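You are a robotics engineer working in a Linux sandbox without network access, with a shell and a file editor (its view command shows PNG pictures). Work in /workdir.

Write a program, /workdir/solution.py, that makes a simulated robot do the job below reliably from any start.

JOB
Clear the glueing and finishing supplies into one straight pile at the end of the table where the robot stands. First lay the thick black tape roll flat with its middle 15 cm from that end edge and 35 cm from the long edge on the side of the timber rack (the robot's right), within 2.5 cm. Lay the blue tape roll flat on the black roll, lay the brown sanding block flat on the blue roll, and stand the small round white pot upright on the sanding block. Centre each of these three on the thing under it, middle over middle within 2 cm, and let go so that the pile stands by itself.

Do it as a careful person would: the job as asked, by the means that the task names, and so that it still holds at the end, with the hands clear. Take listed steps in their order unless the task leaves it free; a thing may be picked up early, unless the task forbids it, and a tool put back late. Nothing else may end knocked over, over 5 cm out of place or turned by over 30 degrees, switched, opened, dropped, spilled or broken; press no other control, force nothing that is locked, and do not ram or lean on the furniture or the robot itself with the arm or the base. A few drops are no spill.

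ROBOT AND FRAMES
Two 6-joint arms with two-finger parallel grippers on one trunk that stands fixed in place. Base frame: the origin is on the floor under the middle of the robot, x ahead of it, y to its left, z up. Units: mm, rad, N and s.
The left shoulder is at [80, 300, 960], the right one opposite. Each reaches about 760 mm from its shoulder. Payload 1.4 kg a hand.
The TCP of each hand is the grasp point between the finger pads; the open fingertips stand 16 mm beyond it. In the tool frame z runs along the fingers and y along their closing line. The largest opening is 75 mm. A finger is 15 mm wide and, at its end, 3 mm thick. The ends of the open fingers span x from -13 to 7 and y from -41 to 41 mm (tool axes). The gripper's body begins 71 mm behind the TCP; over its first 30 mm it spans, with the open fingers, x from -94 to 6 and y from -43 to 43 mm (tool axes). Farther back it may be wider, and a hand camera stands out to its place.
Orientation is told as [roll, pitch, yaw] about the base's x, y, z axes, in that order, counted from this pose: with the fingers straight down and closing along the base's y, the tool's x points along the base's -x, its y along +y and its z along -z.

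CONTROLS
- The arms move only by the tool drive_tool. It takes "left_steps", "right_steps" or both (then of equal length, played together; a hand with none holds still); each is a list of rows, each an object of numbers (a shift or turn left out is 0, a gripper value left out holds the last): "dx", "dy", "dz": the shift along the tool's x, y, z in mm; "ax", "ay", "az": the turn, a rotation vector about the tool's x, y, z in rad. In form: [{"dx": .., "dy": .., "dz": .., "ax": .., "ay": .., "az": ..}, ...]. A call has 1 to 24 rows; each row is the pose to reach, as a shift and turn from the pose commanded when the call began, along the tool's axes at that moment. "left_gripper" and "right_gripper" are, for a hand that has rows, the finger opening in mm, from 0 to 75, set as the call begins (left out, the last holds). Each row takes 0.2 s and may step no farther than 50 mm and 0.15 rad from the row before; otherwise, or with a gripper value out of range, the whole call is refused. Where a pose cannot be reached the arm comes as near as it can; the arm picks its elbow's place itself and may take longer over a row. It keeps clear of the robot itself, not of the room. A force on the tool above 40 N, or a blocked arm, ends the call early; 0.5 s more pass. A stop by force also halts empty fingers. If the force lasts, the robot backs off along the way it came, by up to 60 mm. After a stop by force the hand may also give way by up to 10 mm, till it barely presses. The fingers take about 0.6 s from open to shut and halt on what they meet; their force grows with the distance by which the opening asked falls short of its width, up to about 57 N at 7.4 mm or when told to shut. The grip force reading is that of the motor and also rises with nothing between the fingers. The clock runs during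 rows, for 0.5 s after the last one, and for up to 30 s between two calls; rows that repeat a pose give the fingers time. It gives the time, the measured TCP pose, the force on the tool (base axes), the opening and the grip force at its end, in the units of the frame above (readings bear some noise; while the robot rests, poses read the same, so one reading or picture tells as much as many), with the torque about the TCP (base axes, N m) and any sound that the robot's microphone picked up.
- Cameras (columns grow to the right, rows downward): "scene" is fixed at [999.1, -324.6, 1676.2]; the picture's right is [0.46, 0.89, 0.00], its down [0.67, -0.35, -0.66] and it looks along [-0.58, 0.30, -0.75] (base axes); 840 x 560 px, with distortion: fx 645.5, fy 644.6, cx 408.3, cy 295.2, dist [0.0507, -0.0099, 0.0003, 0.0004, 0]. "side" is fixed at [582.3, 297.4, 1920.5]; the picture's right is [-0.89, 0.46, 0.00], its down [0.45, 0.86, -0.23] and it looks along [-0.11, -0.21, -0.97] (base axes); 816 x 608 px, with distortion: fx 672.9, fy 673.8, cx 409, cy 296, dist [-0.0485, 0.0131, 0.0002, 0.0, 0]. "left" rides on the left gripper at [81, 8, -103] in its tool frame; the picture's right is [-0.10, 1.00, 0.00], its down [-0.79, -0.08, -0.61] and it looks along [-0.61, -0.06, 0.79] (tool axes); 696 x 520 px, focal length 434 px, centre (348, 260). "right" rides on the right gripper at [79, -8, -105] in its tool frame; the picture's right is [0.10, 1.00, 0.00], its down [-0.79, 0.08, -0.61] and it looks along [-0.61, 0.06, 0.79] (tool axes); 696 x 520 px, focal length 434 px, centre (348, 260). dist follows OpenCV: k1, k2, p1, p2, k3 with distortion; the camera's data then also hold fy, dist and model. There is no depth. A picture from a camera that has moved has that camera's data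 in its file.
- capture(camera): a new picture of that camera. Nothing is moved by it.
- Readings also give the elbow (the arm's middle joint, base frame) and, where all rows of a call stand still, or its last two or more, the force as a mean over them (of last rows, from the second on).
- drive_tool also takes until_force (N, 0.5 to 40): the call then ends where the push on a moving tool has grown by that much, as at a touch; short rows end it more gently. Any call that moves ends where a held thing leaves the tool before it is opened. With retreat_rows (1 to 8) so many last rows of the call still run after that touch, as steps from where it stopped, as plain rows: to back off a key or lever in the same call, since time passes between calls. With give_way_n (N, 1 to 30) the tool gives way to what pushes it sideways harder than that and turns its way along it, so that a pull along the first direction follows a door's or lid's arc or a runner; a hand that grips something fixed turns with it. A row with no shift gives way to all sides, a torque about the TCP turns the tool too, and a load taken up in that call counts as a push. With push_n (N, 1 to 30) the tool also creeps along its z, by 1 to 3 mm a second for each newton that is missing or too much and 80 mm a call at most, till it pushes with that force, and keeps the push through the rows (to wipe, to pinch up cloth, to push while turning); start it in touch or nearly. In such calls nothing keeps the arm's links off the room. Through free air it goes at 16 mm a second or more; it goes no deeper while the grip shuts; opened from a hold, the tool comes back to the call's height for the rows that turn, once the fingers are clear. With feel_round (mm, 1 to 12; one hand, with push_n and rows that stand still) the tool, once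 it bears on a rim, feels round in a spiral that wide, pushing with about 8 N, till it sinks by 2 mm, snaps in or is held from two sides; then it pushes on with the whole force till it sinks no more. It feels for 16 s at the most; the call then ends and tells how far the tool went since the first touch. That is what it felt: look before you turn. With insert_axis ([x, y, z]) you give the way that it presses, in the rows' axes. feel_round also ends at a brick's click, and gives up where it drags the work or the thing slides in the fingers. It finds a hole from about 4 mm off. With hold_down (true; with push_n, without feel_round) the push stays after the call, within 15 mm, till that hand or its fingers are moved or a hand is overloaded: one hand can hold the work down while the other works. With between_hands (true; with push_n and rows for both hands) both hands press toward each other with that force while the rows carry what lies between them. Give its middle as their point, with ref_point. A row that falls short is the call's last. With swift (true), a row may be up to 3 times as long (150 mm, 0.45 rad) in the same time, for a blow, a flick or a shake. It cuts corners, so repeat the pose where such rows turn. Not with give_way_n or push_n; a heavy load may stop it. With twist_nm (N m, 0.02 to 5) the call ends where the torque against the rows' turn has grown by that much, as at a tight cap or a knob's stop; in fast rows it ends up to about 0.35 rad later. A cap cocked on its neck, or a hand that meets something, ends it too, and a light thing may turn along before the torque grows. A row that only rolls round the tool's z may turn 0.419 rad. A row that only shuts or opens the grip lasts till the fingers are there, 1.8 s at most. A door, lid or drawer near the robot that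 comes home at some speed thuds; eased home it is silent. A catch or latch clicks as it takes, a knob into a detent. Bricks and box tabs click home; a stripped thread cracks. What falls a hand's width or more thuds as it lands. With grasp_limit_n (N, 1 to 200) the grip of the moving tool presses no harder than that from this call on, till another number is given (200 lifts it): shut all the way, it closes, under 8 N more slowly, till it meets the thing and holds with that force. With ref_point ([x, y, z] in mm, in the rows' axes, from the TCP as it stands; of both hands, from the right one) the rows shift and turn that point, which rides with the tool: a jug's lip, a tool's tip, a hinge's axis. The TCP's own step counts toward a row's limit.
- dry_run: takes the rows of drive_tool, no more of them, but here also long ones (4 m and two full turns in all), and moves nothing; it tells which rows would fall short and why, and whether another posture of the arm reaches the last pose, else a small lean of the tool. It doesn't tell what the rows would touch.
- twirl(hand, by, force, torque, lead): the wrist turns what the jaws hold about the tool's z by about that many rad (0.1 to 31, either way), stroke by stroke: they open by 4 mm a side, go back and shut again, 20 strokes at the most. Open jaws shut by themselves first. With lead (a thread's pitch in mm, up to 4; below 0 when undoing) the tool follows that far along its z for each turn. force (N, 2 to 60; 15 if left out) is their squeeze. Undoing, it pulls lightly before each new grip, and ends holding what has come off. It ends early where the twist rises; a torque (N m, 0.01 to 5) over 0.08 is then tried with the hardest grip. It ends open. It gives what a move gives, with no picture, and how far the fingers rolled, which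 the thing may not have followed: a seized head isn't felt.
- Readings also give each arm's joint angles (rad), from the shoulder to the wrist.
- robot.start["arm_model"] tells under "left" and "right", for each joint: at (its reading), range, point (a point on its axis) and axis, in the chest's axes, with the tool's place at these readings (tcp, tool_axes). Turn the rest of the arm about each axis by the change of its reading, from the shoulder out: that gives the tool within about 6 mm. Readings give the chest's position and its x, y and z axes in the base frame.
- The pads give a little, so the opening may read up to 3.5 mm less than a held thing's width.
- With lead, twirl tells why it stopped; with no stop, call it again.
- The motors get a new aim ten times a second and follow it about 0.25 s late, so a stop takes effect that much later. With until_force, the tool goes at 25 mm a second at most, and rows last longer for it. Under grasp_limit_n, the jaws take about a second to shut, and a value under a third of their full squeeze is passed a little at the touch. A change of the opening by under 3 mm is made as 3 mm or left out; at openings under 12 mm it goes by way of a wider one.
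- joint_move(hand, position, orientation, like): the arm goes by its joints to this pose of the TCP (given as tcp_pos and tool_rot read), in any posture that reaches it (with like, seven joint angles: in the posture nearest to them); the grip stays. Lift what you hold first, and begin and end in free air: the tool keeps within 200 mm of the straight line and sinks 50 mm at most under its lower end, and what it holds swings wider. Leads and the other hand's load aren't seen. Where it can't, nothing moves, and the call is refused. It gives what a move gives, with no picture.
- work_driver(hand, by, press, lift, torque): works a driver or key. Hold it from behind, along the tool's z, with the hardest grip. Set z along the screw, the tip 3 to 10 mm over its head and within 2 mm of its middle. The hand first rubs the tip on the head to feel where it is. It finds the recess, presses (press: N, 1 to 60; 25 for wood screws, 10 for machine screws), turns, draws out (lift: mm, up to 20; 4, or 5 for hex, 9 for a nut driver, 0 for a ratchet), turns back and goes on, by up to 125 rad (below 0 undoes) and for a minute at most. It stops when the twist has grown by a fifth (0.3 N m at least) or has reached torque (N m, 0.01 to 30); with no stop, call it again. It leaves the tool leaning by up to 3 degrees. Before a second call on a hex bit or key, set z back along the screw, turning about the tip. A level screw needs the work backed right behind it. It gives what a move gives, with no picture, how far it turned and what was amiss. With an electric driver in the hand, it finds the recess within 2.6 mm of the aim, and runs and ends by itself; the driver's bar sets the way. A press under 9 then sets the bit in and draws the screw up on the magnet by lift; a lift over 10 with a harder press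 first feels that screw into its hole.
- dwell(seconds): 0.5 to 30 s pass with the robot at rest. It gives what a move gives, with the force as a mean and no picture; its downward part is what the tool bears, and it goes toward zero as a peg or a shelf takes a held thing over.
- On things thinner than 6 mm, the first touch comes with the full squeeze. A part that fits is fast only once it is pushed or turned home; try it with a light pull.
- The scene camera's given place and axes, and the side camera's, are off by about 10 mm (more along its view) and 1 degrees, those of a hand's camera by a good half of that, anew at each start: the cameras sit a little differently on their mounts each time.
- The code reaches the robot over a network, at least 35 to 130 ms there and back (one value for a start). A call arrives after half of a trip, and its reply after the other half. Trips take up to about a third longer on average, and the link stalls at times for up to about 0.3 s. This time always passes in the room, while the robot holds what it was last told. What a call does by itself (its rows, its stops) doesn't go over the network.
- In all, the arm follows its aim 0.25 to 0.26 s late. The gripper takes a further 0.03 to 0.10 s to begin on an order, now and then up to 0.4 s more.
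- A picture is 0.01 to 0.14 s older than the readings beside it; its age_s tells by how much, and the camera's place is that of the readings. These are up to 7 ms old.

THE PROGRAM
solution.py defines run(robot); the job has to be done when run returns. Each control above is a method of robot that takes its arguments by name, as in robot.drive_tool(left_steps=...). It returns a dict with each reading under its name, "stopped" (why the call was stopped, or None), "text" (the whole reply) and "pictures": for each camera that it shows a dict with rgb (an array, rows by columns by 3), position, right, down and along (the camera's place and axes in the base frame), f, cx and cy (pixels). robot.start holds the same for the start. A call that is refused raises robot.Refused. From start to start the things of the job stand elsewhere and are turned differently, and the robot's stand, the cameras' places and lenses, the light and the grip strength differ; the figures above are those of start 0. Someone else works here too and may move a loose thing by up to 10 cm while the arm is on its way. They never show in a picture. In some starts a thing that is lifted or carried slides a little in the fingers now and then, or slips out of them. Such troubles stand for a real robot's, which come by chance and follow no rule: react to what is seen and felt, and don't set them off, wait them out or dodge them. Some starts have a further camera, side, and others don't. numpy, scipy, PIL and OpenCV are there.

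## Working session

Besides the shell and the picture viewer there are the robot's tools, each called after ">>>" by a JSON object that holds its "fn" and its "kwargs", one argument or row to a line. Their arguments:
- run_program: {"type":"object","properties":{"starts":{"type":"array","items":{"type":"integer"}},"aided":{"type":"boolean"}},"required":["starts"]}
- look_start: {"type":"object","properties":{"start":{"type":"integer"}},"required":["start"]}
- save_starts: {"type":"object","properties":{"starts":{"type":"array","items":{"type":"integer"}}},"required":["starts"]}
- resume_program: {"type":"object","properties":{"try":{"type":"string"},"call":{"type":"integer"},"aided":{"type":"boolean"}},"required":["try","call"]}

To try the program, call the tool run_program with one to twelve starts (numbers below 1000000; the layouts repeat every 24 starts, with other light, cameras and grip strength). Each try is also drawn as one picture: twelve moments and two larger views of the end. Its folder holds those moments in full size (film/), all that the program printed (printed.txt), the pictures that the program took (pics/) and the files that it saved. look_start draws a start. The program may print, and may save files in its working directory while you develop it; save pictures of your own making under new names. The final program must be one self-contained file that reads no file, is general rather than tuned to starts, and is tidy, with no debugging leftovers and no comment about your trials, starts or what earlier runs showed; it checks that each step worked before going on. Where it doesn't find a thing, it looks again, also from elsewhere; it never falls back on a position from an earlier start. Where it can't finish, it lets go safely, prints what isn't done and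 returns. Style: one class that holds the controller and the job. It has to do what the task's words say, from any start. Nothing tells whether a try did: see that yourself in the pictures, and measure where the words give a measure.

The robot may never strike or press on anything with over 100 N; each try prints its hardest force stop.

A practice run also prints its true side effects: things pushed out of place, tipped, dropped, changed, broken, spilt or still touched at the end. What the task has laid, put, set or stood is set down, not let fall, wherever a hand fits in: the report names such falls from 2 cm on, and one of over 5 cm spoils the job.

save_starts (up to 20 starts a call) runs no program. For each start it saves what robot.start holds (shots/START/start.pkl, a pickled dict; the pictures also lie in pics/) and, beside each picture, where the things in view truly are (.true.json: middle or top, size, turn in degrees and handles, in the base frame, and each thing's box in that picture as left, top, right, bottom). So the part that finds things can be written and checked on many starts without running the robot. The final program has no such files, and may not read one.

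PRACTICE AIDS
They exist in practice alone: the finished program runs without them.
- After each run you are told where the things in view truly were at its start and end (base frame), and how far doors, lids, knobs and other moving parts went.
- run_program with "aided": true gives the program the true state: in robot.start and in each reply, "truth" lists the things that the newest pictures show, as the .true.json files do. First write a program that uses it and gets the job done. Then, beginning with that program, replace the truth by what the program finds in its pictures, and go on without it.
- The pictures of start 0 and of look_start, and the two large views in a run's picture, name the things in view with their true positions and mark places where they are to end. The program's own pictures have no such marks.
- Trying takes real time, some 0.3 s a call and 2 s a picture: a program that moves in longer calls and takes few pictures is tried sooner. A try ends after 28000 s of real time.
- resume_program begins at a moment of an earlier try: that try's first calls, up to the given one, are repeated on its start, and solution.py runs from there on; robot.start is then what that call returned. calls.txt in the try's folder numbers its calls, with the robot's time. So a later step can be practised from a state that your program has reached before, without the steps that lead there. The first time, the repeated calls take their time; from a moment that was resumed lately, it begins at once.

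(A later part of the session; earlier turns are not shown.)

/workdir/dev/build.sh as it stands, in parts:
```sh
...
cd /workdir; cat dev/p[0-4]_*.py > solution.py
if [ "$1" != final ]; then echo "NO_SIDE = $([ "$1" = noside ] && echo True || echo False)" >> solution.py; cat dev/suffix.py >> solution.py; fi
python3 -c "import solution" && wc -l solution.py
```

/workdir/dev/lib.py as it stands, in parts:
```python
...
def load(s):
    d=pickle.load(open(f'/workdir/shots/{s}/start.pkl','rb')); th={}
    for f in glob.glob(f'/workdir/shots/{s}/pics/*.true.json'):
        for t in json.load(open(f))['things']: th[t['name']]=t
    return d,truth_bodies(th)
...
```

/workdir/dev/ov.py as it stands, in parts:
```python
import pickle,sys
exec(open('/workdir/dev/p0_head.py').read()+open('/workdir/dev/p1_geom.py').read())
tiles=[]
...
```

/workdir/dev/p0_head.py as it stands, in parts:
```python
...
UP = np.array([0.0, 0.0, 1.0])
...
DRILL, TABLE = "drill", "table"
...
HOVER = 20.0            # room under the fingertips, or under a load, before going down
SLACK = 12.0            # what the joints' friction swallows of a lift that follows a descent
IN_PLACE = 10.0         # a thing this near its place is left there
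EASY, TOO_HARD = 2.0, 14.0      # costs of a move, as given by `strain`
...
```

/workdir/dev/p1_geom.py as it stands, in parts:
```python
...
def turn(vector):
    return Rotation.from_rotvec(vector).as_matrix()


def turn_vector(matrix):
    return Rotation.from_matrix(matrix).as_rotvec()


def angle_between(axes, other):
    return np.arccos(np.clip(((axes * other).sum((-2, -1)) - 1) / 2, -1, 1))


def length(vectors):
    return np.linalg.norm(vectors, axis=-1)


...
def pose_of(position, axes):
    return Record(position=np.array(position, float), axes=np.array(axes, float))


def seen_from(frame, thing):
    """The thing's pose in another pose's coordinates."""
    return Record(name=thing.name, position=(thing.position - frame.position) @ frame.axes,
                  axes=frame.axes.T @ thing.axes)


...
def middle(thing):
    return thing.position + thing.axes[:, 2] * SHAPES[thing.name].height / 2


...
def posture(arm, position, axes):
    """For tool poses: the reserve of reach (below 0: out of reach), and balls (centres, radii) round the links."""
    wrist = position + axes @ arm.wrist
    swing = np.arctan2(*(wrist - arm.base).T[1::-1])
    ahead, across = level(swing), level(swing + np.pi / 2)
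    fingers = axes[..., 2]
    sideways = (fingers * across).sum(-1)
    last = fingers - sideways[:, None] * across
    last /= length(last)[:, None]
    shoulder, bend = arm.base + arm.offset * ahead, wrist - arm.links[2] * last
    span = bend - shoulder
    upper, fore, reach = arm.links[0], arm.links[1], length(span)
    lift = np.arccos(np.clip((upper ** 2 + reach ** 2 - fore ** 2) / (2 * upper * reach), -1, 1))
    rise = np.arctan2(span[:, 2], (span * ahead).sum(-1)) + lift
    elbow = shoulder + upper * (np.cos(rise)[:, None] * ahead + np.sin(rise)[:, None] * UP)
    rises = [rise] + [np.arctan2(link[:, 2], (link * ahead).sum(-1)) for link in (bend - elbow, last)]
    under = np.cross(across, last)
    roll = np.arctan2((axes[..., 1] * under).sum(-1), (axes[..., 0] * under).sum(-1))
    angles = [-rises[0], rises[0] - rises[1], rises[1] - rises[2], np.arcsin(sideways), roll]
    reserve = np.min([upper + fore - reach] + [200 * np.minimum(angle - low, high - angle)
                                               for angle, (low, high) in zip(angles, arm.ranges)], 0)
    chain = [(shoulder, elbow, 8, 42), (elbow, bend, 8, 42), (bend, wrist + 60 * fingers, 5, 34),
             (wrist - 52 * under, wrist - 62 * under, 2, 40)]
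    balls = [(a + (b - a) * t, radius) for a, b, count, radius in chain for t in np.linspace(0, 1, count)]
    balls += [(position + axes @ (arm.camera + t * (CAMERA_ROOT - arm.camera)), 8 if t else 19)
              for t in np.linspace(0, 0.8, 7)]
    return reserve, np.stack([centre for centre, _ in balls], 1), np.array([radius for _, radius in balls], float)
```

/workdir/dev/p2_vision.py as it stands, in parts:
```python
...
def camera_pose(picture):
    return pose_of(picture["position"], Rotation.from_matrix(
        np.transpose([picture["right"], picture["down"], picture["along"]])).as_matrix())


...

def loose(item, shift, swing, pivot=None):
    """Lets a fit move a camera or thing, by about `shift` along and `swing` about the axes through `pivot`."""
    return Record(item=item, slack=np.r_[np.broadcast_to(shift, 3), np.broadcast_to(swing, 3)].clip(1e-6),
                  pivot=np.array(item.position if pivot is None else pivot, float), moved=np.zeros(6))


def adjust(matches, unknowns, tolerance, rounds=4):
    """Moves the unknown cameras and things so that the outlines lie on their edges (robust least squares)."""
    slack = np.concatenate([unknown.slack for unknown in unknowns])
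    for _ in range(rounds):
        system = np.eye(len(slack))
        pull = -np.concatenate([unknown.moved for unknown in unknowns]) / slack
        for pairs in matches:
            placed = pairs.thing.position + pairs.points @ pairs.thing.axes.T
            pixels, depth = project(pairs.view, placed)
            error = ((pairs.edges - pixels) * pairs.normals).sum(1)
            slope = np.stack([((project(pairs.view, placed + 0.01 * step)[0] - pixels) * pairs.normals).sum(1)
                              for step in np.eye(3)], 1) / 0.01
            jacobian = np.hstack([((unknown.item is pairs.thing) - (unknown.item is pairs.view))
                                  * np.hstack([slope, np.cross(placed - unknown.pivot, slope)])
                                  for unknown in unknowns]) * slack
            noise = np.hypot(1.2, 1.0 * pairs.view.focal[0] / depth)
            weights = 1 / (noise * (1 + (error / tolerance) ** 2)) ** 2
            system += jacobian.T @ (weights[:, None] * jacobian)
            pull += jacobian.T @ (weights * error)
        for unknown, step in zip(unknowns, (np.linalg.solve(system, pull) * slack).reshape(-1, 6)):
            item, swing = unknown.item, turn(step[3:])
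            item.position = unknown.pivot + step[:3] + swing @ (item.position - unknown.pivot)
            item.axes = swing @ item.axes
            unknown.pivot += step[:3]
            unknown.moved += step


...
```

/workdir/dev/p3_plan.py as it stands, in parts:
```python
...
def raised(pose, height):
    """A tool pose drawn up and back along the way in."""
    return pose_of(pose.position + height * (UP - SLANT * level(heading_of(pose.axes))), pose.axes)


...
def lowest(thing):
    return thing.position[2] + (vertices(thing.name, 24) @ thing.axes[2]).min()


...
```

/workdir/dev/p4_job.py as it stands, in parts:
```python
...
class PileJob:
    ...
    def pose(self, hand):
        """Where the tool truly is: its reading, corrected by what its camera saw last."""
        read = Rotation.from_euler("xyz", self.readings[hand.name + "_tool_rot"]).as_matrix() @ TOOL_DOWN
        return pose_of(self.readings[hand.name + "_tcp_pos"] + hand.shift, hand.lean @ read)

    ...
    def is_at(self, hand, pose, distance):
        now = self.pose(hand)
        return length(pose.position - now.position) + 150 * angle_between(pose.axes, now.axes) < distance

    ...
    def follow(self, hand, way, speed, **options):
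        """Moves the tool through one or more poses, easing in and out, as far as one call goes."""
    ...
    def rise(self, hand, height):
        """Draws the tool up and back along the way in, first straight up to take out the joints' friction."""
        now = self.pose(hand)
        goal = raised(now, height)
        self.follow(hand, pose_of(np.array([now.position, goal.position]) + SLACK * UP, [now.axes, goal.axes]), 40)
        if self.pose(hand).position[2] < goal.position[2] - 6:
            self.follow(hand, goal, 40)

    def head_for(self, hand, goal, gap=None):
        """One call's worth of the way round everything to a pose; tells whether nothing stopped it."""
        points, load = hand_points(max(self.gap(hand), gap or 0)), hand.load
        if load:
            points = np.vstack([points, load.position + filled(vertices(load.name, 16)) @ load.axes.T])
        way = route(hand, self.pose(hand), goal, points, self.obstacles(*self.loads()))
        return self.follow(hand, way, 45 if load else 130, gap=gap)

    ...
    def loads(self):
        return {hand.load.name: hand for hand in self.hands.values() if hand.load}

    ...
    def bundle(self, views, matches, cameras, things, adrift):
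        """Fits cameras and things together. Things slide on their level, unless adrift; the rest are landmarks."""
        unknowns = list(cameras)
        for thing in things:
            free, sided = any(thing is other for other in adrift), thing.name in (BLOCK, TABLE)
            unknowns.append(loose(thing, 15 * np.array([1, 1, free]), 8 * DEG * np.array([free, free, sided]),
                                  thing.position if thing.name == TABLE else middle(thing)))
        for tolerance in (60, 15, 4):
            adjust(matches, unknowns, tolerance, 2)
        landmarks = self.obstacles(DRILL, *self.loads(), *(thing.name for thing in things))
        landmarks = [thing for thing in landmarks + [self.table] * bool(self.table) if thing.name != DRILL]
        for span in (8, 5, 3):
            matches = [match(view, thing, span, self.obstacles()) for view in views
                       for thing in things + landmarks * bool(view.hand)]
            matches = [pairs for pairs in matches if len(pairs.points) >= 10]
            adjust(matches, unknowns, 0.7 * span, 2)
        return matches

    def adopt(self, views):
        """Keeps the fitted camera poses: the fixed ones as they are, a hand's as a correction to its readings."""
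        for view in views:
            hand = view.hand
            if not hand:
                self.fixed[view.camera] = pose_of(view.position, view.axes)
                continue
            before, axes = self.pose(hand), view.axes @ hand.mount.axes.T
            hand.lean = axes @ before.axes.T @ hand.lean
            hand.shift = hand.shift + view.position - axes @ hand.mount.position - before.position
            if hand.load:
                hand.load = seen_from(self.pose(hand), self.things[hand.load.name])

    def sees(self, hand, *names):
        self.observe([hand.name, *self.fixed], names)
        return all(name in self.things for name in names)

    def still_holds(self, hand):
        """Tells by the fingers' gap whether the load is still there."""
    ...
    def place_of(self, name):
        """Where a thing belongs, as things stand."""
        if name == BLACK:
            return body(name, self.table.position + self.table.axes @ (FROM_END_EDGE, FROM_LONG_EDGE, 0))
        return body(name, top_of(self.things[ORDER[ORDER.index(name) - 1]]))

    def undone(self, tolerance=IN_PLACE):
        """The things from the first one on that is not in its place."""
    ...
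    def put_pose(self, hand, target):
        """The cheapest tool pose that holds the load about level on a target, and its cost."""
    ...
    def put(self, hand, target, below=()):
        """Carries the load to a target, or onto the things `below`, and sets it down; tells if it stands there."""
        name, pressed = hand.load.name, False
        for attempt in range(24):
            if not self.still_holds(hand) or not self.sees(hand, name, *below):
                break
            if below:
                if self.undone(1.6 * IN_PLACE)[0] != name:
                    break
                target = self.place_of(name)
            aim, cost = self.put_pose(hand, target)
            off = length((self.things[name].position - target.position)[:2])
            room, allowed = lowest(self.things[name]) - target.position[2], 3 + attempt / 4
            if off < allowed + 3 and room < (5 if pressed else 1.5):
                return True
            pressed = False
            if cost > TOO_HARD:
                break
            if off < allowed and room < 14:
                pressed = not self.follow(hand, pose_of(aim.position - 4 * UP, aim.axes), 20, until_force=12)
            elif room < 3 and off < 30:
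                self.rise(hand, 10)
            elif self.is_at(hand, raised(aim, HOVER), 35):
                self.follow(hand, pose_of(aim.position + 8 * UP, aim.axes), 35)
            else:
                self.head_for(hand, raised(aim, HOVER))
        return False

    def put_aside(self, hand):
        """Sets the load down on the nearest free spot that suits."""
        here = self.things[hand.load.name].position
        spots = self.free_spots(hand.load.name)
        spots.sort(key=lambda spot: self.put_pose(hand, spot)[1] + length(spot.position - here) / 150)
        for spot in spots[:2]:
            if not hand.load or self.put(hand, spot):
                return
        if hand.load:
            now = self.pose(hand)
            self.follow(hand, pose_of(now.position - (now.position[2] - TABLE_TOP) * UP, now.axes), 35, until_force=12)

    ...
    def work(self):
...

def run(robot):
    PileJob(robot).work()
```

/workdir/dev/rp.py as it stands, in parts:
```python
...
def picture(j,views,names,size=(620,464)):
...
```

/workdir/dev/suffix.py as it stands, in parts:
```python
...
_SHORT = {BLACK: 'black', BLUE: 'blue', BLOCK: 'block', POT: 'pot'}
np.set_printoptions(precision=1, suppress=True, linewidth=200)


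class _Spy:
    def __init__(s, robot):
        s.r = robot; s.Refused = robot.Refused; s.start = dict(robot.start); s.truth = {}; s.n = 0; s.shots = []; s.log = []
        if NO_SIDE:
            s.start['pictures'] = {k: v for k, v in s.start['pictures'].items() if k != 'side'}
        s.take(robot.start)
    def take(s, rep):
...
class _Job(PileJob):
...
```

View /tmp/a.png

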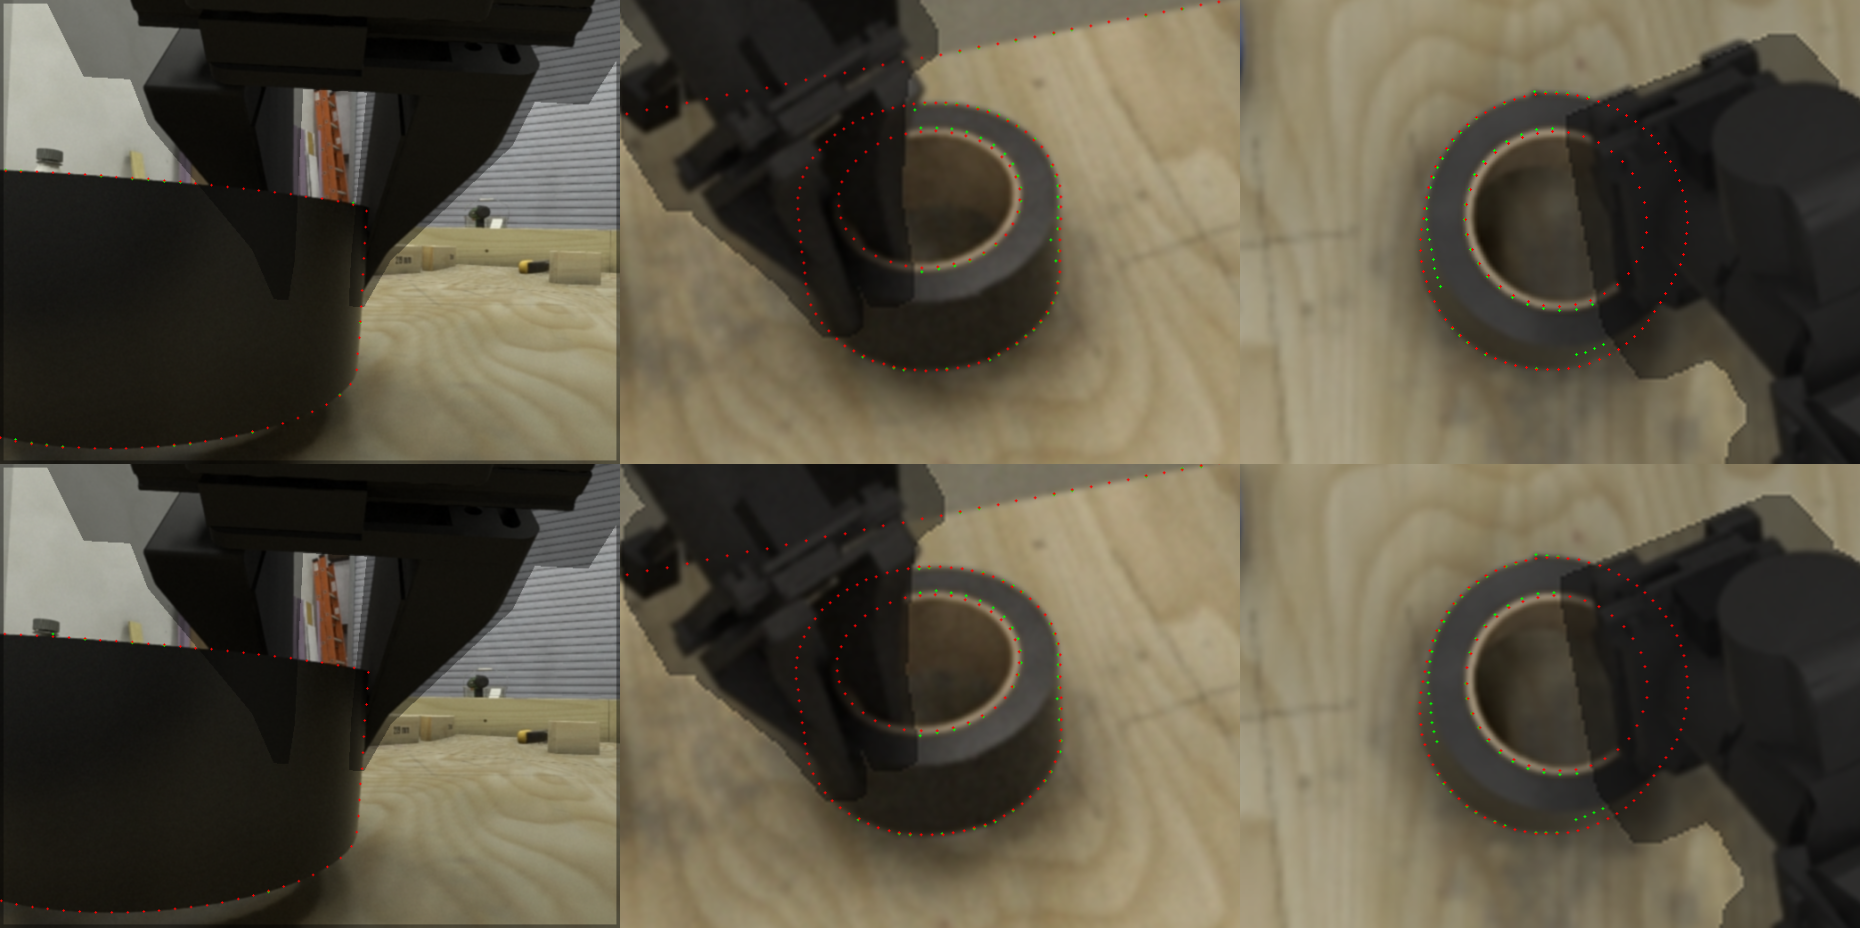

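```bash
cd /workdir/dev && python3 - <<'EOF'
s=open('p2_vision.py').read()
old=s[s.index("def loose(item"):s.index("def adjust(")]
new='''def loose(item, shift, swing, pivot=None, too_far=()):
    """Lets a fit move a camera or thing, by about `shift` along and `swing` about the axes through `pivot`.

    The views that are `too_far` to judge its turn only shift it.
    """
    return Record(item=item, slack=np.r_[np.broadcast_to(shift, 3), np.broadcast_to(swing, 3)].clip(1e-6),
                  pivot=np.array(item.position if pivot is None else pivot, float), moved=np.zeros(6),
                  too_far=[id(view) for view in too_far])


'''
s=s.replace(old,new)
s=s.replace('''            jacobian = np.hstack([((unknown.item is pairs.thing) - (unknown.item is pairs.view))
                                  * np.hstack([slope, np.cross(placed - unknown.pivot, slope)])
                                  for unknown in unknowns]) * slack
''','''            jacobian = slack * np.hstack([
                ((unknown.item is pairs.thing) - (unknown.item is pairs.view))
                * np.hstack([slope, np.cross(placed - unknown.pivot, slope) * (id(pairs.view) not in unknown.too_far)])
                for unknown in unknowns])
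''')
s=s.replace('''    return pose_of(picture["position"], Rotation.from_matrix(
        np.transpose([picture["right"], picture["down"], picture["along"]])).as_matrix())
''','''    return pose_of(picture["position"], squared(np.transpose([picture["right"], picture["down"], picture["along"]])))
''')
open('p2_vision.py','w').write(s)
s=open('p1_geom.py').read()
s=s.replace('''def angle_between(''','''def squared(axes):
    """The axes freed of rounding errors."""
    return turn(turn_vector(axes))


def angle_between(''')
s=s.replace("axes=frame.axes.T @ thing.axes)","axes=squared(frame.axes.T @ thing.axes))").replace("np.arcsin(sideways)","np.arcsin(sideways.clip(-1, 1))")
open('p1_geom.py','w').write(s)
s=open('p4_job.py').read()
s=s.replace("hand.lean = axes @ before.axes.T @ hand.lean","hand.lean = squared(axes @ before.axes.T @ hand.lean)")
s=s.replace('''                                  thing.position if thing.name == TABLE else middle(thing)))
''','''                                  thing.position if thing.name == TABLE else middle(thing),
                                  [view for view in views if thing.name in self.loads() and not view.hand]))
''')
s=s.replace('''        if self.pose(hand).position[2] < goal.position[2] - 6:
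            self.follow(hand, goal, 40)
''','''        for _ in range(2):
            short = goal.position[2] - self.pose(hand).position[2]
            if short > 6:
                self.follow(hand, raised(self.pose(hand), short + 3), 40)
''')
old=s[s.index("        name, pressed = hand.load.name, False"):s.index("    def put_aside(")]
new='''        name, pushes = hand.load.name, 0
        for attempt in range(24):
            if not self.still_holds(hand) or not self.sees(hand, name, *below):
                break
            if below:
                if self.undone(1.4 * IN_PLACE)[0] != name:
                    break
                target = self.place_of(name)
            aim, cost = self.put_pose(hand, target)
            off = length((self.things[name].position - target.position)[:2])
            room, allowed = lowest(self.things[name]) - target.position[2], min(3 + attempt / 3, 7)
            if off < allowed + 3.5 and room < 0.5 + 2.5 * pushes:
                return True
            if cost > TOO_HARD:
                break
            if off < allowed + 2 * bool(pushes) and room < 15:
                self.follow(hand, pose_of(aim.position - 4 * UP, aim.axes), 20, until_force=12)
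                pushes += 1
                continue
            pushes = 0
            if room < 4 and off < 30:
                self.rise(hand, 10)
            elif self.is_at(hand, raised(aim, HOVER), 35):
                self.follow(hand, pose_of(aim.position + 8 * UP, aim.axes), 35)
            else:
                self.head_for(hand, raised(aim, HOVER))
        return False

'''
s=s.replace(old,new)
open('p4_job.py','w').write(s)
s=open('p0_head.py').read()
s=s.replace("IN_PLACE = 10.0 ","IN_PLACE = 12.0 "); open('p0_head.py','w').write(s)
s=open('suffix.py').read()
s=s.replace("np.set_printoptions(precision=1, suppress=True, linewidth=200)\n",'''np.set_printoptions(precision=1, suppress=True, linewidth=200)
import builtins as _b
_LOG = []; _EV = []


def print(*a):
    line = ' '.join(str(x) for x in a); _LOG.append(line)
    if not line.startswith(' '): _EV.append(line)
''')
s=s[:s.index("def run(robot):")]+'''def run(robot):
    spy = _Spy(robot); job = _Job(spy); _LOG.clear(); _EV.clear(); _Job.dumps = []
    try:
        job.work()
    except Exception:
        print(_traceback.format_exc())
    finally:
        _pickle.dump(dict(dumps=job.dumps, log=spy.log), open('dump.pkl', 'wb'))
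        open('log.txt', 'w').write('\\n'.join(_LOG) + '\\n')
        short = [' '.join(e.split()[4:6]) + ' c' + e.split('cost ')[1].split()[0] if e.startswith('MOVE') else e for e in _EV if not e.endswith('True') and not e.startswith('HOVER cost')]
        _b.print('; '.join(short))
'''
open('suffix.py','w').write(s)
EOF
./build.sh dev && python3 rp.py 6:2 5 6 7 8
```

```text
1292 solution.py
obs 5 r lean[1.  2.3 0.4] shift[-0.7 -5.1 -6.5]
    black [ 649.9 -179.4  938.8] tilt [3.1 1.9] ERR[ 1.9 -1.4 -0.2] true tilt 2 ri 0.89/0.55 sc 0.91/0.59 si 0.77/0.66
obs 6 r lean[-0.6  0.8  0.6] shift[ 0.2 -8.  -9.2]
    black [553.7 -43.1 954.8] tilt [-1.8  1.6] ERR[ 1.7 -1.1 -0.2] true tilt 1 ri 1.00/0.54 sc 0.93/0.59 si 0.88/0.58
obs 7 r lean[-1.3  1.7  0.6] shift[ 0.7 -9.4 -8. ]
    black [543.5 -13.7 945.4] tilt [ 0.3 -0.5] ERR[ 1.5 -1.7 -0.6] true tilt 2 ri 0.91/0.55 sc 0.99/0.61 si 0.76/0.60
obs 8 r lean[-2.2  1.3  0.4] shift[-0.1 -6.8 -8.4]
    black [548.2  -8.8 938. ] tilt [-2.2 -1.1] ERR[ 2.2 -0.8  0. ] true tilt 3 ri 0.93/0.54 sc 0.91/0.60 si 0.80/0.60
```

>>> {"fn": "run_program", "kwargs": {
  "starts": [2,3,4,5,6,9,10,11,12,13],
  "aided": true
}}

```text
start 2: the program ran to its end; ended at 180 s after 177 calls; force stops 0; side effects: none; picture: runs/007_start2/film.png
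truly, at the start (base frame, mm): duct tape middle [665.0, -170.0, 924.0], turned 101.0 degrees; near table end top [540.0, 90.0, 900.0], turned -90.0 degrees; masking tape middle [641.0, 190.0, 912.0], turned -152.0 degrees; sanding block middle [473.0, 222.0, 915.0], turned 0.0 degrees; glue pot middle [514.0, -198.0, 923.0], turned -94.0 degrees; number 5 battery pack middle [539.0, 346.0, 925.0], turned 80.0 degrees; cordless screwdriver middle [536.0, 329.0, 1039.0], turned 80.0 degrees; cordless screwdriver trigger middle [541.0, 355.0, 1046.0], slid to -0.0 (shut 0.0, open 8.0); cordless screwdriver direction switch middle [533.0, 339.0, 1065.0], slid to 5.0 (shut -5.0, open 5.0); cordless screwdriver clutch ring middle [549.0, 400.0, 1098.0], turned to 270.0 degrees (shut 0.0, open 270.0); cordless screwdriver gear switch middle [538.0, 338.0, 1130.0], slid to 0.0 (shut 0.0, open 11.0); cordless screwdriver chuck middle [555.0, 437.0, 1098.0], turned to 0.0 degrees (shut 0.0, open 360.0)
truly, at the end (base frame, mm): duct tape middle [553.0, -7.0, 924.0], turned 101.0 degrees; near table end top [540.0, 90.0, 900.0], turned -90.0 degrees; masking tape middle [555.0, -8.0, 960.0], turned 177.0 degrees; sanding block middle [554.0, -11.0, 988.0], turned -32.0 degrees; glue pot middle [557.0, -9.0, 1026.0], turned -85.0 degrees; cordless screwdriver direction switch middle [533.0, 339.0, 1065.0], slid to 5.0 (shut -5.0, open 5.0); cordless screwdriver middle [536.0, 329.0, 1039.0], turned 80.0 degrees; cordless screwdriver gear switch middle [538.0, 338.0, 1130.0], slid to 0.0 (shut 0.0, open 11.0); cordless screwdriver trigger middle [541.0, 355.0, 1046.0], slid to -0.0 (shut 0.0, open 8.0); cordless screwdriver clutch ring middle [549.0, 400.0, 1098.0],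 turned to 270.0 degrees (shut 0.0, open 270.0); number 5 battery pack middle [539.0, 346.0, 925.0], turned 80.0 degrees; cordless screwdriver chuck middle [555.0, 437.0, 1098.0], turned to 0.0 degrees (shut 0.0, open 360.0)
truly, parts that move: cordless screwdriver trigger slides from 0 (shut) to 8 (open) mm: -0 at the start, -0 to -0 on the way, -0 at the end; cordless screwdriver direction switch slides from -5 (shut) to 5 (open) mm: 5 at the start, 5 to 5 on the way, 5 at the end; cordless screwdriver clutch ring turns from 0 (shut) to 270 (open) degrees: 270 at the start, 270 to 270 on the way, 270 at the end; cordless screwdriver gear switch slides from 0 (shut) to 11 (open) mm: 0 at the start, 0 to 0 on the way, 0 at the end; cordless screwdriver chuck turns from 0 (shut) to 360 (open) degrees: 0 at the start, 0 to 0 on the way, 0 at the end
black right c0.5; blue left c0.2; block left c0.3; pot right c0.3; The pile stands.

start 3: the program ran to its end; ended at 240 s after 237 calls; force stops 0; side effects: none; picture: runs/007_start3/film.png
truly, at the start (base frame, mm): duct tape middle [644.0, -201.0, 924.0], turned -119.0 degrees; near table end top [540.0, 90.0, 900.0], turned -90.0 degrees; masking tape middle [636.0, 200.0, 912.0], turned -2.0 degrees; sanding block middle [477.0, 118.0, 915.0], turned 0.0 degrees; glue pot middle [486.0, -297.0, 923.0], turned -120.0 degrees; number 5 battery pack middle [539.0, 346.0, 925.0], turned 80.0 degrees; cordless screwdriver middle [536.0, 329.0, 1039.0], turned 80.0 degrees; cordless screwdriver trigger middle [541.0, 355.0, 1046.0], slid to -0.0 (shut 0.0, open 8.0); cordless screwdriver direction switch middle [533.0, 339.0, 1065.0], slid to 5.0 (shut -5.0, open 5.0); cordless screwdriver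 clutch ring middle [549.0, 400.0, 1098.0], turned to 270.0 degrees (shut 0.0, open 270.0); cordless screwdriver gear switch middle [538.0, 338.0, 1130.0], slid to 0.0 (shut 0.0, open 11.0); cordless screwdriver chuck middle [555.0, 437.0, 1098.0], turned to 0.0 degrees (shut 0.0, open 360.0)
truly, at the end (base frame, mm): duct tape middle [549.0, -9.0, 924.0], turned -75.0 degrees; near table end top [540.0, 90.0, 900.0], turned -90.0 degrees; masking tape middle [548.0, -9.0, 960.0], turned -37.0 degrees; sanding block middle [549.0, -11.0, 988.0], turned -31.0 degrees; glue pot middle [550.0, -8.0, 1026.0], turned -94.0 degrees; cordless screwdriver direction switch middle [533.0, 339.0, 1065.0], slid to 5.0 (shut -5.0, open 5.0); cordless screwdriver middle [536.0, 329.0, 1039.0], turned 80.0 degrees; cordless screwdriver gear switch middle [538.0, 338.0, 1130.0], slid to 0.0 (shut 0.0, open 11.0); cordless screwdriver trigger middle [541.0, 355.0, 1046.0], slid to -0.0 (shut 0.0, open 8.0); cordless screwdriver clutch ring middle [549.0, 400.0, 1098.0], turned to 270.0 degrees (shut 0.0, open 270.0); cordless screwdriver chuck middle [555.0, 437.0, 1098.0], turned to 0.0 degrees (shut 0.0, open 360.0); number 5 battery pack middle [539.0, 346.0, 925.0], turned 80.0 degrees
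truly, parts that move: cordless screwdriver trigger slides from 0 (shut) to 8 (open) mm: -0 at the start, -0 to -0 on the way, -0 at the end; cordless screwdriver direction switch slides from -5 (shut) to 5 (open) mm: 5 at the start, 5 to 5 on the way, 5 at the end; cordless screwdriver clutch ring turns from 0 (shut) to 270 (open) degrees: 270 at the start, 270 to 270 on the way, 270 at the end; cordless screwdriver gear switch slides from 0 (shut) to 11 (open) mm: 0 at the start, 0 to 0 on the way, 0 at the end; cordless screwdriver chuck turns from 0 (shut) to 360 (open) degrees: 0 at the start, 0 to 0 on the way, 0 at the end
black right c0.2; black right c0.1; blue left c0.2; The blue tape roll slipped out of the fingers.; PUT False; blue left c0.8; block left c0.3; pot right c0.3; The pile stands.

start 4: the program ran to its end; ended at 232 s after 241 calls; force stops 1, the hardest at 40 N; side effects: none; picture: runs/007_start4/film.png
truly, at the start (base frame, mm): duct tape middle [638.0, -43.0, 924.0], turned -7.0 degrees; near table end top [540.0, 90.0, 900.0], turned -90.0 degrees; masking tape middle [638.0, 139.0, 912.0], turned 98.0 degrees; sanding block middle [479.0, 238.0, 915.0], turned 0.0 degrees; glue pot middle [578.0, -181.0, 923.0], turned 107.0 degrees; number 5 battery pack middle [539.0, 346.0, 925.0], turned 80.0 degrees; cordless screwdriver middle [536.0, 329.0, 1039.0], turned 80.0 degrees; cordless screwdriver direction switch middle [533.0, 339.0, 1065.0], slid to 5.0 (shut -5.0, open 5.0); cordless screwdriver clutch ring middle [549.0, 400.0, 1098.0], turned to 270.0 degrees (shut 0.0, open 270.0); cordless screwdriver gear switch middle [538.0, 338.0, 1130.0], slid to 0.0 (shut 0.0, open 11.0); cordless screwdriver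 chuck middle [555.0, 437.0, 1098.0], turned to 0.0 degrees (shut 0.0, open 360.0)
truly, at the end (base frame, mm): duct tape middle [560.0, -13.0, 924.0], turned 4.0 degrees; near table end top [540.0, 90.0, 900.0], turned -90.0 degrees; masking tape middle [559.0, -11.0, 960.0], turned 77.0 degrees; sanding block middle [558.0, -14.0, 988.0], turned -33.0 degrees; glue pot middle [557.0, -15.0, 1026.0], turned 112.0 degrees; cordless screwdriver direction switch middle [533.0, 339.0, 1065.0], slid to 5.0 (shut -5.0, open 5.0); cordless screwdriver middle [536.0, 329.0, 1039.0], turned 80.0 degrees; cordless screwdriver gear switch middle [538.0, 338.0, 1130.0], slid to 0.0 (shut 0.0, open 11.0); cordless screwdriver clutch ring middle [549.0, 400.0, 1098.0], turned to 270.0 degrees (shut 0.0, open 270.0); number 5 battery pack middle [539.0, 346.0, 925.0], turned 80.0 degrees; cordless screwdriver chuck middle [555.0, 437.0, 1098.0], turned to 0.0 degrees (shut 0.0, open 360.0)
truly, parts that move: cordless screwdriver direction switch slides from -5 (shut) to 5 (open) mm: 5 at the start, 5 to 5 on the way, 5 at the end; cordless screwdriver clutch ring turns from 0 (shut) to 270 (open) degrees: 270 at the start, 270 to 270 on the way, 270 at the end; cordless screwdriver gear switch slides from 0 (shut) to 11 (open) mm: 0 at the start, 0 to 0 on the way, 0 at the end; cordless screwdriver chuck turns from 0 (shut) to 360 (open) degrees: 0 at the start, 0 to 0 on the way, 0 at the end; cordless screwdriver trigger slides from 0 (shut) to 8 (open) mm: -0 at the start, -0 to -0 on the way, -0 at the end
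black right c0.2; blue left c0.3; block left c0.5; pot right c0.2; PUT False; pot right c0.2; The pile stands.

start 5: the program ran to its end; ended at 181 s after 176 calls; force stops 0; side effects: none; picture: runs/007_start5/film.png
truly, at the start (base frame, mm): duct tape middle [658.0, -115.0, 924.0], turned -146.0 degrees; near table end top [540.0, 90.0, 900.0], turned -90.0 degrees; masking tape middle [663.0, 186.0, 912.0], turned 47.0 degrees; sanding block middle [501.0, 153.0, 915.0], turned 0.0 degrees; glue pot middle [511.0, -167.0, 923.0], turned 4.0 degrees; number 5 battery pack middle [539.0, 346.0, 925.0], turned 80.0 degrees; cordless screwdriver middle [536.0, 329.0, 1039.0], turned 80.0 degrees; cordless screwdriver trigger middle [541.0, 355.0, 1046.0], slid to -0.0 (shut 0.0, open 8.0); cordless screwdriver direction switch middle [533.0, 339.0, 1065.0], slid to 5.0 (shut -5.0, open 5.0); cordless screwdriver clutch ring middle [549.0, 400.0, 1098.0], turned to 270.0 degrees (shut 0.0, open 270.0); cordless screwdriver gear switch middle [538.0, 338.0, 1130.0], slid to 0.0 (shut 0.0, open 11.0); cordless screwdriver chuck middle [555.0, 437.0, 1098.0], turned to 0.0 degrees (shut 0.0, open 360.0)
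truly, at the end (base frame, mm): duct tape middle [552.0, -7.0, 924.0], turned -124.0 degrees; near table end top [540.0, 90.0, 900.0], turned -90.0 degrees; masking tape middle [554.0, -7.0, 960.0], turned 39.0 degrees; sanding block middle [555.0, -12.0, 988.0], turned -32.0 degrees; glue pot middle [556.0, -9.0, 1026.0], turned 29.0 degrees; cordless screwdriver direction switch middle [533.0, 339.0, 1065.0], slid to 5.0 (shut -5.0, open 5.0); cordless screwdriver middle [536.0, 329.0, 1039.0], turned 80.0 degrees; cordless screwdriver gear switch middle [538.0, 338.0, 1130.0], slid to 0.0 (shut 0.0, open 11.0); cordless screwdriver trigger middle [541.0, 355.0, 1046.0], slid to -0.0 (shut 0.0, open 8.0); cordless screwdriver clutch ring middle [549.0, 400.0, 1098.0], turned to 270.0 degrees (shut 0.0, open 270.0); cordless screwdriver chuck middle [555.0, 437.0, 1098.0], turned to 0.0 degrees (shut 0.0, open 360.0); number 5 battery pack middle [539.0, 346.0, 925.0], turned 80.0 degrees
truly, parts that move: cordless screwdriver trigger slides from 0 (shut) to 8 (open) mm: -0 at the start, -0 to -0 on the way, -0 at the end; cordless screwdriver direction switch slides from -5 (shut) to 5 (open) mm: 5 at the start, 5 to 5 on the way, 5 at the end; cordless screwdriver clutch ring turns from 0 (shut) to 270 (open) degrees: 270 at the start, 270 to 270 on the way, 270 at the end; cordless screwdriver gear switch slides from 0 (shut) to 11 (open) mm: 0 at the start, 0 to 0 on the way, 0 at the end; cordless screwdriver chuck turns from 0 (shut) to 360 (open) degrees: 0 at the start, 0 to 0 on the way, 0 at the end
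black right c0.7; blue left c0.4; block left c0.3; pot right c0.3; The pile stands.

start 6: the program ran to its end; ended at 279 s after 274 calls; force stops 0; side effects: kept masking tape on the floor; picture: runs/007_start6/film.png
truly, at the start (base frame, mm): duct tape middle [608.0, -191.0, 924.0], turned -2.0 degrees; near table end top [540.0, 140.0, 900.0], turned -90.0 degrees; masking tape middle [669.0, 240.0, 912.0], turned -14.0 degrees; sanding block middle [530.0, 145.0, 915.0], turned 0.0 degrees; glue pot middle [438.0, -171.0, 923.0], turned 158.0 degrees; number 5 battery pack middle [539.0, 396.0, 925.0], turned 80.0 degrees; cordless screwdriver middle [536.0, 379.0, 1039.0], turned 80.0 degrees; cordless screwdriver direction switch middle [533.0, 389.0, 1065.0], slid to 5.0 (shut -5.0, open 5.0); cordless screwdriver trigger middle [541.0, 405.0, 1046.0], slid to -0.0 (shut 0.0, open 8.0); cordless screwdriver gear switch middle [538.0, 388.0, 1130.0], slid to 0.0 (shut 0.0, open 11.0); cordless screwdriver clutch ring middle [549.0, 450.0, 1098.0], turned to 270.0 degrees (shut 0.0, open 270.0); cordless screwdriver chuck middle [555.0, 487.0, 1098.0], turned to 0.0 degrees (shut 0.0, open 360.0)
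truly, at the end (base frame, mm): duct tape middle [546.0, 38.0, 924.0], turned -11.0 degrees; near table end top [540.0, 140.0, 900.0], turned -90.0 degrees; sanding block middle [532.0, 141.0, 915.0], turned -1.0 degrees; glue pot middle [438.0, -171.0, 923.0], turned 158.0 degrees; cordless screwdriver direction switch middle [533.0, 389.0, 1065.0], slid to 5.0 (shut -5.0, open 5.0); cordless screwdriver middle [536.0, 379.0, 1039.0], turned 80.0 degrees; cordless screwdriver gear switch middle [538.0, 388.0, 1130.0], slid to 0.0 (shut 0.0, open 11.0); cordless screwdriver trigger middle [541.0, 405.0, 1046.0], slid to -0.0 (shut 0.0, open 8.0); cordless screwdriver clutch ring middle [549.0, 450.0, 1098.0], turned to 270.0 degrees (shut 0.0, open 270.0); number 5 battery pack middle [539.0, 396.0, 925.0], turned 80.0 degrees; cordless screwdriver chuck middle [555.0, 487.0, 1098.0], turned to 0.0 degrees (shut 0.0, open 360.0)
truly, parts that move: cordless screwdriver direction switch slides from -5 (shut) to 5 (open) mm: 5 at the start, 5 to 5 on the way, 5 at the end; cordless screwdriver trigger slides from 0 (shut) to 8 (open) mm: -0 at the start, -0 to -0 on the way, -0 at the end; cordless screwdriver gear switch slides from 0 (shut) to 11 (open) mm: 0 at the start, 0 to 0 on the way, 0 at the end; cordless screwdriver clutch ring turns from 0 (shut) to 270 (open) degrees: 270 at the start, 270 to 270 on the way, 270 at the end; cordless screwdriver chuck turns from 0 (shut) to 360 (open) degrees: 0 at the start, 0 to 0 on the way, 0 at the end
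black right c0.2; blue left c0.2; PUT False; blue left c0.2; PUT False; blue left c0.4; PUT False; blue left c0.2; The blue tape roll slipped out of the fingers.; PUT False; Cannot go on: not found: blue tape roll.; Not done: placing the blue tape roll, the sanding block, the white pot.

start 9: the program ran to its end; ended at 288 s after 285 calls; force stops 1, the hardest at 40 N; side effects: none; picture: runs/007_start9/film.png
truly, at the start (base frame, mm): duct tape middle [693.0, -120.0, 924.0], turned 114.0 degrees; near table end top [590.0, 90.0, 900.0], turned -90.0 degrees; masking tape middle [692.0, 153.0, 912.0], turned 174.0 degrees; sanding block middle [549.0, 231.0, 915.0], turned 0.0 degrees; glue pot middle [554.0, -243.0, 923.0], turned 98.0 degrees; number 5 battery pack middle [589.0, 346.0, 925.0], turned 80.0 degrees; cordless screwdriver middle [586.0, 329.0, 1039.0], turned 80.0 degrees; cordless screwdriver trigger middle [591.0, 355.0, 1046.0], slid to -0.0 (shut 0.0, open 8.0); cordless screwdriver direction switch middle [583.0, 339.0, 1065.0], slid to 5.0 (shut -5.0, open 5.0); cordless screwdriver clutch ring middle [599.0, 400.0, 1098.0], turned to 270.0 degrees (shut 0.0, open 270.0); cordless screwdriver gear switch middle [588.0, 338.0, 1130.0], slid to 0.0 (shut 0.0, open 11.0); cordless screwdriver chuck middle [605.0, 437.0, 1098.0], turned to 0.0 degrees (shut 0.0, open 360.0)
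truly, at the end (base frame, mm): duct tape middle [607.0, -5.0, 924.0], turned 126.0 degrees; near table end top [590.0, 90.0, 900.0], turned -90.0 degrees; masking tape middle [607.0, -7.0, 960.0], turned 142.0 degrees; sanding block middle [610.0, -7.0, 988.0], turned -32.0 degrees; glue pot middle [607.0, -15.0, 1026.0], turned 130.0 degrees; cordless screwdriver direction switch middle [583.0, 339.0, 1065.0], slid to 5.0 (shut -5.0, open 5.0); cordless screwdriver middle [586.0, 329.0, 1039.0], turned 80.0 degrees; cordless screwdriver gear switch middle [588.0, 338.0, 1130.0], slid to 0.0 (shut 0.0, open 11.0); cordless screwdriver trigger middle [591.0, 355.0, 1046.0], slid to -0.0 (shut 0.0, open 8.0); cordless screwdriver clutch ring middle [599.0, 400.0, 1098.0], turned to 270.0 degrees (shut 0.0, open 270.0); number 5 battery pack middle [589.0, 346.0, 925.0], turned 80.0 degrees; cordless screwdriver chuck middle [605.0, 437.0, 1098.0], turned to 0.0 degrees (shut 0.0, open 360.0)
truly, parts that move: cordless screwdriver trigger slides from 0 (shut) to 8 (open) mm: -0 at the start, -0 to -0 on the way, -0 at the end; cordless screwdriver direction switch slides from -5 (shut) to 5 (open) mm: 5 at the start, 5 to 5 on the way, 5 at the end; cordless screwdriver clutch ring turns from 0 (shut) to 270 (open) degrees: 270 at the start, 270 to 270 on the way, 270 at the end; cordless screwdriver gear switch slides from 0 (shut) to 11 (open) mm: 0 at the start, 0 to 0 on the way, 0 at the end; cordless screwdriver chuck turns from 0 (shut) to 360 (open) degrees: 0 at the start, 0 to 0 on the way, 0 at the end
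black right c0.7; blue left c2.0; block left c1.0; PUT False; block left c1.1; pot right c0.9; The pile stands.

start 10: the program ran to its end; ended at 179 s after 173 calls; force stops 0; side effects: none; picture: runs/007_start10/film.png
truly, at the start (base frame, mm): duct tape middle [629.0, -272.0, 924.0], turned 179.0 degrees; near table end top [540.0, 40.0, 900.0], turned -90.0 degrees; masking tape middle [669.0, 140.0, 912.0], turned -102.0 degrees; sanding block middle [443.0, 116.0, 915.0], turned 0.0 degrees; glue pot middle [459.0, -292.0, 923.0], turned -7.0 degrees; number 5 battery pack middle [539.0, 296.0, 925.0], turned 80.0 degrees; cordless screwdriver middle [536.0, 279.0, 1039.0], turned 80.0 degrees; cordless screwdriver trigger middle [541.0, 305.0, 1046.0], slid to -0.0 (shut 0.0, open 8.0); cordless screwdriver direction switch middle [533.0, 289.0, 1065.0], slid to 5.0 (shut -5.0, open 5.0); cordless screwdriver clutch ring middle [549.0, 350.0, 1098.0], turned to 270.0 degrees (shut 0.0, open 270.0); cordless screwdriver gear switch middle [538.0, 288.0, 1130.0], slid to 0.0 (shut 0.0, open 11.0); cordless screwdriver chuck middle [555.0, 387.0, 1098.0], turned to 0.0 degrees (shut 0.0, open 360.0)
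truly, at the end (base frame, mm): duct tape middle [552.0, -57.0, 924.0], turned -154.0 degrees; near table end top [540.0, 40.0, 900.0], turned -90.0 degrees; masking tape middle [554.0, -59.0, 960.0], turned -132.0 degrees; sanding block middle [554.0, -63.0, 988.0], turned -31.0 degrees; glue pot middle [554.0, -59.0, 1026.0], turned -1.0 degrees; cordless screwdriver direction switch middle [533.0, 289.0, 1065.0], slid to 5.0 (shut -5.0, open 5.0); cordless screwdriver middle [536.0, 279.0, 1039.0], turned 80.0 degrees; cordless screwdriver gear switch middle [538.0, 288.0, 1130.0], slid to 0.0 (shut 0.0, open 11.0); cordless screwdriver trigger middle [541.0, 305.0, 1046.0], slid to -0.0 (shut 0.0, open 8.0); cordless screwdriver clutch ring middle [549.0, 350.0, 1098.0], turned to 270.0 degrees (shut 0.0, open 270.0); cordless screwdriver chuck middle [555.0, 387.0, 1098.0], turned to 0.0 degrees (shut 0.0, open 360.0); number 5 battery pack middle [539.0, 296.0, 925.0], turned 80.0 degrees
truly, parts that move: cordless screwdriver trigger slides from 0 (shut) to 8 (open) mm: -0 at the start, -0 to -0 on the way, -0 at the end; cordless screwdriver direction switch slides from -5 (shut) to 5 (open) mm: 5 at the start, 5 to 5 on the way, 5 at the end; cordless screwdriver clutch ring turns from 0 (shut) to 270 (open) degrees: 270 at the start, 270 to 270 on the way, 270 at the end; cordless screwdriver gear switch slides from 0 (shut) to 11 (open) mm: 0 at the start, 0 to 0 on the way, 0 at the end; cordless screwdriver chuck turns from 0 (shut) to 360 (open) degrees: 0 at the start, 0 to 0 on the way, 0 at the end
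black right c0.2; blue left c1.3; block left c0.5; pot right c0.2; The pile stands.

start 11: the program ran to its end; ended at 177 s after 169 calls; force stops 0; side effects: none; picture: runs/007_start11/film.png
truly, at the start (base frame, mm): duct tape middle [631.0, -116.0, 924.0], turned 52.0 degrees; near table end top [540.0, 90.0, 900.0], turned -90.0 degrees; masking tape middle [664.0, 180.0, 912.0], turned -108.0 degrees; sanding block middle [482.0, 153.0, 915.0], turned 0.0 degrees; glue pot middle [504.0, -269.0, 923.0], turned -135.0 degrees; number 5 battery pack middle [539.0, 346.0, 925.0], turned 80.0 degrees; cordless screwdriver middle [536.0, 329.0, 1039.0], turned 80.0 degrees; cordless screwdriver clutch ring middle [549.0, 400.0, 1098.0], turned to 270.0 degrees (shut 0.0, open 270.0); cordless screwdriver gear switch middle [538.0, 338.0, 1130.0], slid to 0.0 (shut 0.0, open 11.0); cordless screwdriver chuck middle [555.0, 437.0, 1098.0], turned to 0.0 degrees (shut 0.0, open 360.0)
truly, at the end (base frame, mm): duct tape middle [558.0, -7.0, 924.0], turned 68.0 degrees; near table end top [540.0, 90.0, 900.0], turned -90.0 degrees; masking tape middle [557.0, -6.0, 960.0], turned -119.0 degrees; sanding block middle [558.0, -10.0, 988.0], turned -24.0 degrees; glue pot middle [560.0, -6.0, 1026.0], turned -126.0 degrees; cordless screwdriver middle [536.0, 329.0, 1039.0], turned 80.0 degrees; cordless screwdriver gear switch middle [538.0, 338.0, 1130.0], slid to 0.0 (shut 0.0, open 11.0); cordless screwdriver trigger middle [541.0, 355.0, 1046.0], slid to -0.0 (shut 0.0, open 8.0); cordless screwdriver clutch ring middle [549.0, 400.0, 1098.0], turned to 270.0 degrees (shut 0.0, open 270.0); number 5 battery pack middle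 [539.0, 346.0, 925.0], turned 80.0 degrees; cordless screwdriver chuck middle [555.0, 437.0, 1098.0], turned to 0.0 degrees (shut 0.0, open 360.0)
truly, parts that move: cordless screwdriver clutch ring turns from 0 (shut) to 270 (open) degrees: 270 at the start, 270 to 270 on the way, 270 at the end; cordless screwdriver gear switch slides from 0 (shut) to 11 (open) mm: 0 at the start, 0 to 0 on the way, 0 at the end; cordless screwdriver chuck turns from 0 (shut) to 360 (open) degrees: 0 at the start, 0 to 0 on the way, 0 at the end; cordless screwdriver direction switch slides from -5 (shut) to 5 (open) mm: 5 at the start, 5 to 5 on the way, 5 at the end; cordless screwdriver trigger slides from 0 (shut) to 8 (open) mm: -0 at the start, -0 to -0 on the way, -0 at the end
black right c0.2; PUT False; PUT False; PUT False; blue left c0.4; block left c0.3; pot right c0.3; The pile stands.

start 12: the program ran to its end; ended at 194 s after 193 calls; force stops 0; side effects: none; picture: runs/007_start12/film.png
truly, at the start (base frame, mm): duct tape middle [647.0, -140.0, 924.0], turned -19.0 degrees; near table end top [540.0, 40.0, 900.0], turned -90.0 degrees; masking tape middle [650.0, 133.0, 912.0], turned -172.0 degrees; sanding block middle [462.0, 88.0, 915.0], turned 0.0 degrees; glue pot middle [437.0, -259.0, 923.0], turned 179.0 degrees; number 5 battery pack middle [539.0, 296.0, 925.0], turned 80.0 degrees; cordless screwdriver middle [536.0, 279.0, 1039.0], turned 80.0 degrees; cordless screwdriver clutch ring middle [549.0, 350.0, 1098.0], turned to 270.0 degrees (shut 0.0, open 270.0); cordless screwdriver gear switch middle [538.0, 288.0, 1130.0], slid to 0.0 (shut 0.0, open 11.0); cordless screwdriver chuck middle [555.0, 387.0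, 1098.0], turned to 0.0 degrees (shut 0.0, open 360.0)
truly, at the end (base frame, mm): duct tape middle [553.0, -56.0, 924.0], turned -17.0 degrees; near table end top [540.0, 40.0, 900.0], turned -90.0 degrees; masking tape middle [554.0, -59.0, 960.0], turned 164.0 degrees; sanding block middle [554.0, -59.0, 988.0], turned 24.0 degrees; glue pot middle [556.0, -60.0, 1026.0], turned -160.0 degrees; cordless screwdriver middle [536.0, 279.0, 1039.0], turned 80.0 degrees; cordless screwdriver gear switch middle [538.0, 288.0, 1130.0], slid to 0.0 (shut 0.0, open 11.0); cordless screwdriver clutch ring middle [549.0, 350.0, 1098.0], turned to 270.0 degrees (shut 0.0, open 270.0); cordless screwdriver chuck middle [555.0, 387.0, 1098.0], turned to 0.0 degrees (shut 0.0, open 360.0); number 5 battery pack middle [539.0, 296.0, 925.0], turned 80.0 degrees
truly, parts that move: cordless screwdriver clutch ring turns from 0 (shut) to 270 (open) degrees: 270 at the start, 270 to 270 on the way, 270 at the end; cordless screwdriver gear switch slides from 0 (shut) to 11 (open) mm: 0 at the start, 0 to 0 on the way, 0 at the end; cordless screwdriver chuck turns from 0 (shut) to 360 (open) degrees: 0 at the start, 0 to 0 on the way, 0 at the end; cordless screwdriver direction switch slides from -5 (shut) to 5 (open) mm: 5 at the start, 5 to 5 on the way, 5 at the end; cordless screwdriver trigger slides from 0 (shut) to 8 (open) mm: -0 at the start, -0 to -0 on the way, -0 at the end
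black right c0.2; HOVER None; black right c2.5; blue left c0.6; block right c0.5; pot right c0.2; The pile stands.

start 13: the program ran to its end; ended at 182 s after 183 calls; force stops 0; side effects: none; picture: runs/007_start13/film.png
truly, at the start (base frame, mm): duct tape middle [671.0, -221.0, 924.0], turned -72.0 degrees; near table end top [590.0, 90.0, 900.0], turned -90.0 degrees; masking tape middle [683.0, 180.0, 912.0], turned 163.0 degrees; sanding block middle [543.0, 217.0, 915.0], turned 0.0 degrees; glue pot middle [519.0, -282.0, 923.0], turned -170.0 degrees; number 5 battery pack middle [589.0, 346.0, 925.0], turned 80.0 degrees; cordless screwdriver middle [586.0, 329.0, 1039.0], turned 80.0 degrees; cordless screwdriver direction switch middle [583.0, 339.0, 1065.0], slid to 5.0 (shut -5.0, open 5.0); cordless screwdriver clutch ring middle [599.0, 400.0, 1098.0], turned to 270.0 degrees (shut 0.0, open 270.0); cordless screwdriver gear switch middle [588.0, 338.0, 1130.0], slid to 0.0 (shut 0.0, open 11.0); cordless screwdriver chuck middle [605.0, 437.0, 1098.0], turned to 0.0 degrees (shut 0.0, open 360.0)
truly, at the end (base frame, mm): duct tape middle [600.0, -7.0, 924.0], turned -52.0 degrees; near table end top [590.0, 90.0, 900.0], turned -90.0 degrees; masking tape middle [597.0, -9.0, 960.0], turned 134.0 degrees; sanding block middle [597.0, -13.0, 988.0], turned -29.0 degrees; glue pot middle [598.0, -13.0, 1026.0], turned -149.0 degrees; cordless screwdriver direction switch middle [583.0, 339.0, 1065.0], slid to 5.0 (shut -5.0, open 5.0); cordless screwdriver middle [586.0, 329.0, 1039.0], turned 80.0 degrees; cordless screwdriver gear switch middle [588.0, 338.0, 1130.0], slid to 0.0 (shut 0.0, open 11.0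); cordless screwdriver clutch ring middle [599.0, 400.0, 1098.0], turned to 270.0 degrees (shut 0.0, open 270.0); number 5 battery pack middle [589.0, 346.0, 925.0], turned 80.0 degrees; cordless screwdriver chuck middle [605.0, 437.0, 1098.0], turned to 0.0 degrees (shut 0.0, open 360.0)
truly, parts that move: cordless screwdriver direction switch slides from -5 (shut) to 5 (open) mm: 5 at the start, 5 to 5 on the way, 5 at the end; cordless screwdriver clutch ring turns from 0 (shut) to 270 (open) degrees: 270 at the start, 270 to 270 on the way, 270 at the end; cordless screwdriver gear switch slides from 0 (shut) to 11 (open) mm: 0 at the start, 0 to 0 on the way, 0 at the end; cordless screwdriver chuck turns from 0 (shut) to 360 (open) degrees: 0 at the start, 0 to 0 on the way, 0 at the end; cordless screwdriver trigger slides from 0 (shut) to 8 (open) mm: -0 at the start, -0 to -0 on the way, -0 at the end
black right c0.4; blue left c0.5; block left c0.7; pot right c0.9; The pile stands.
```

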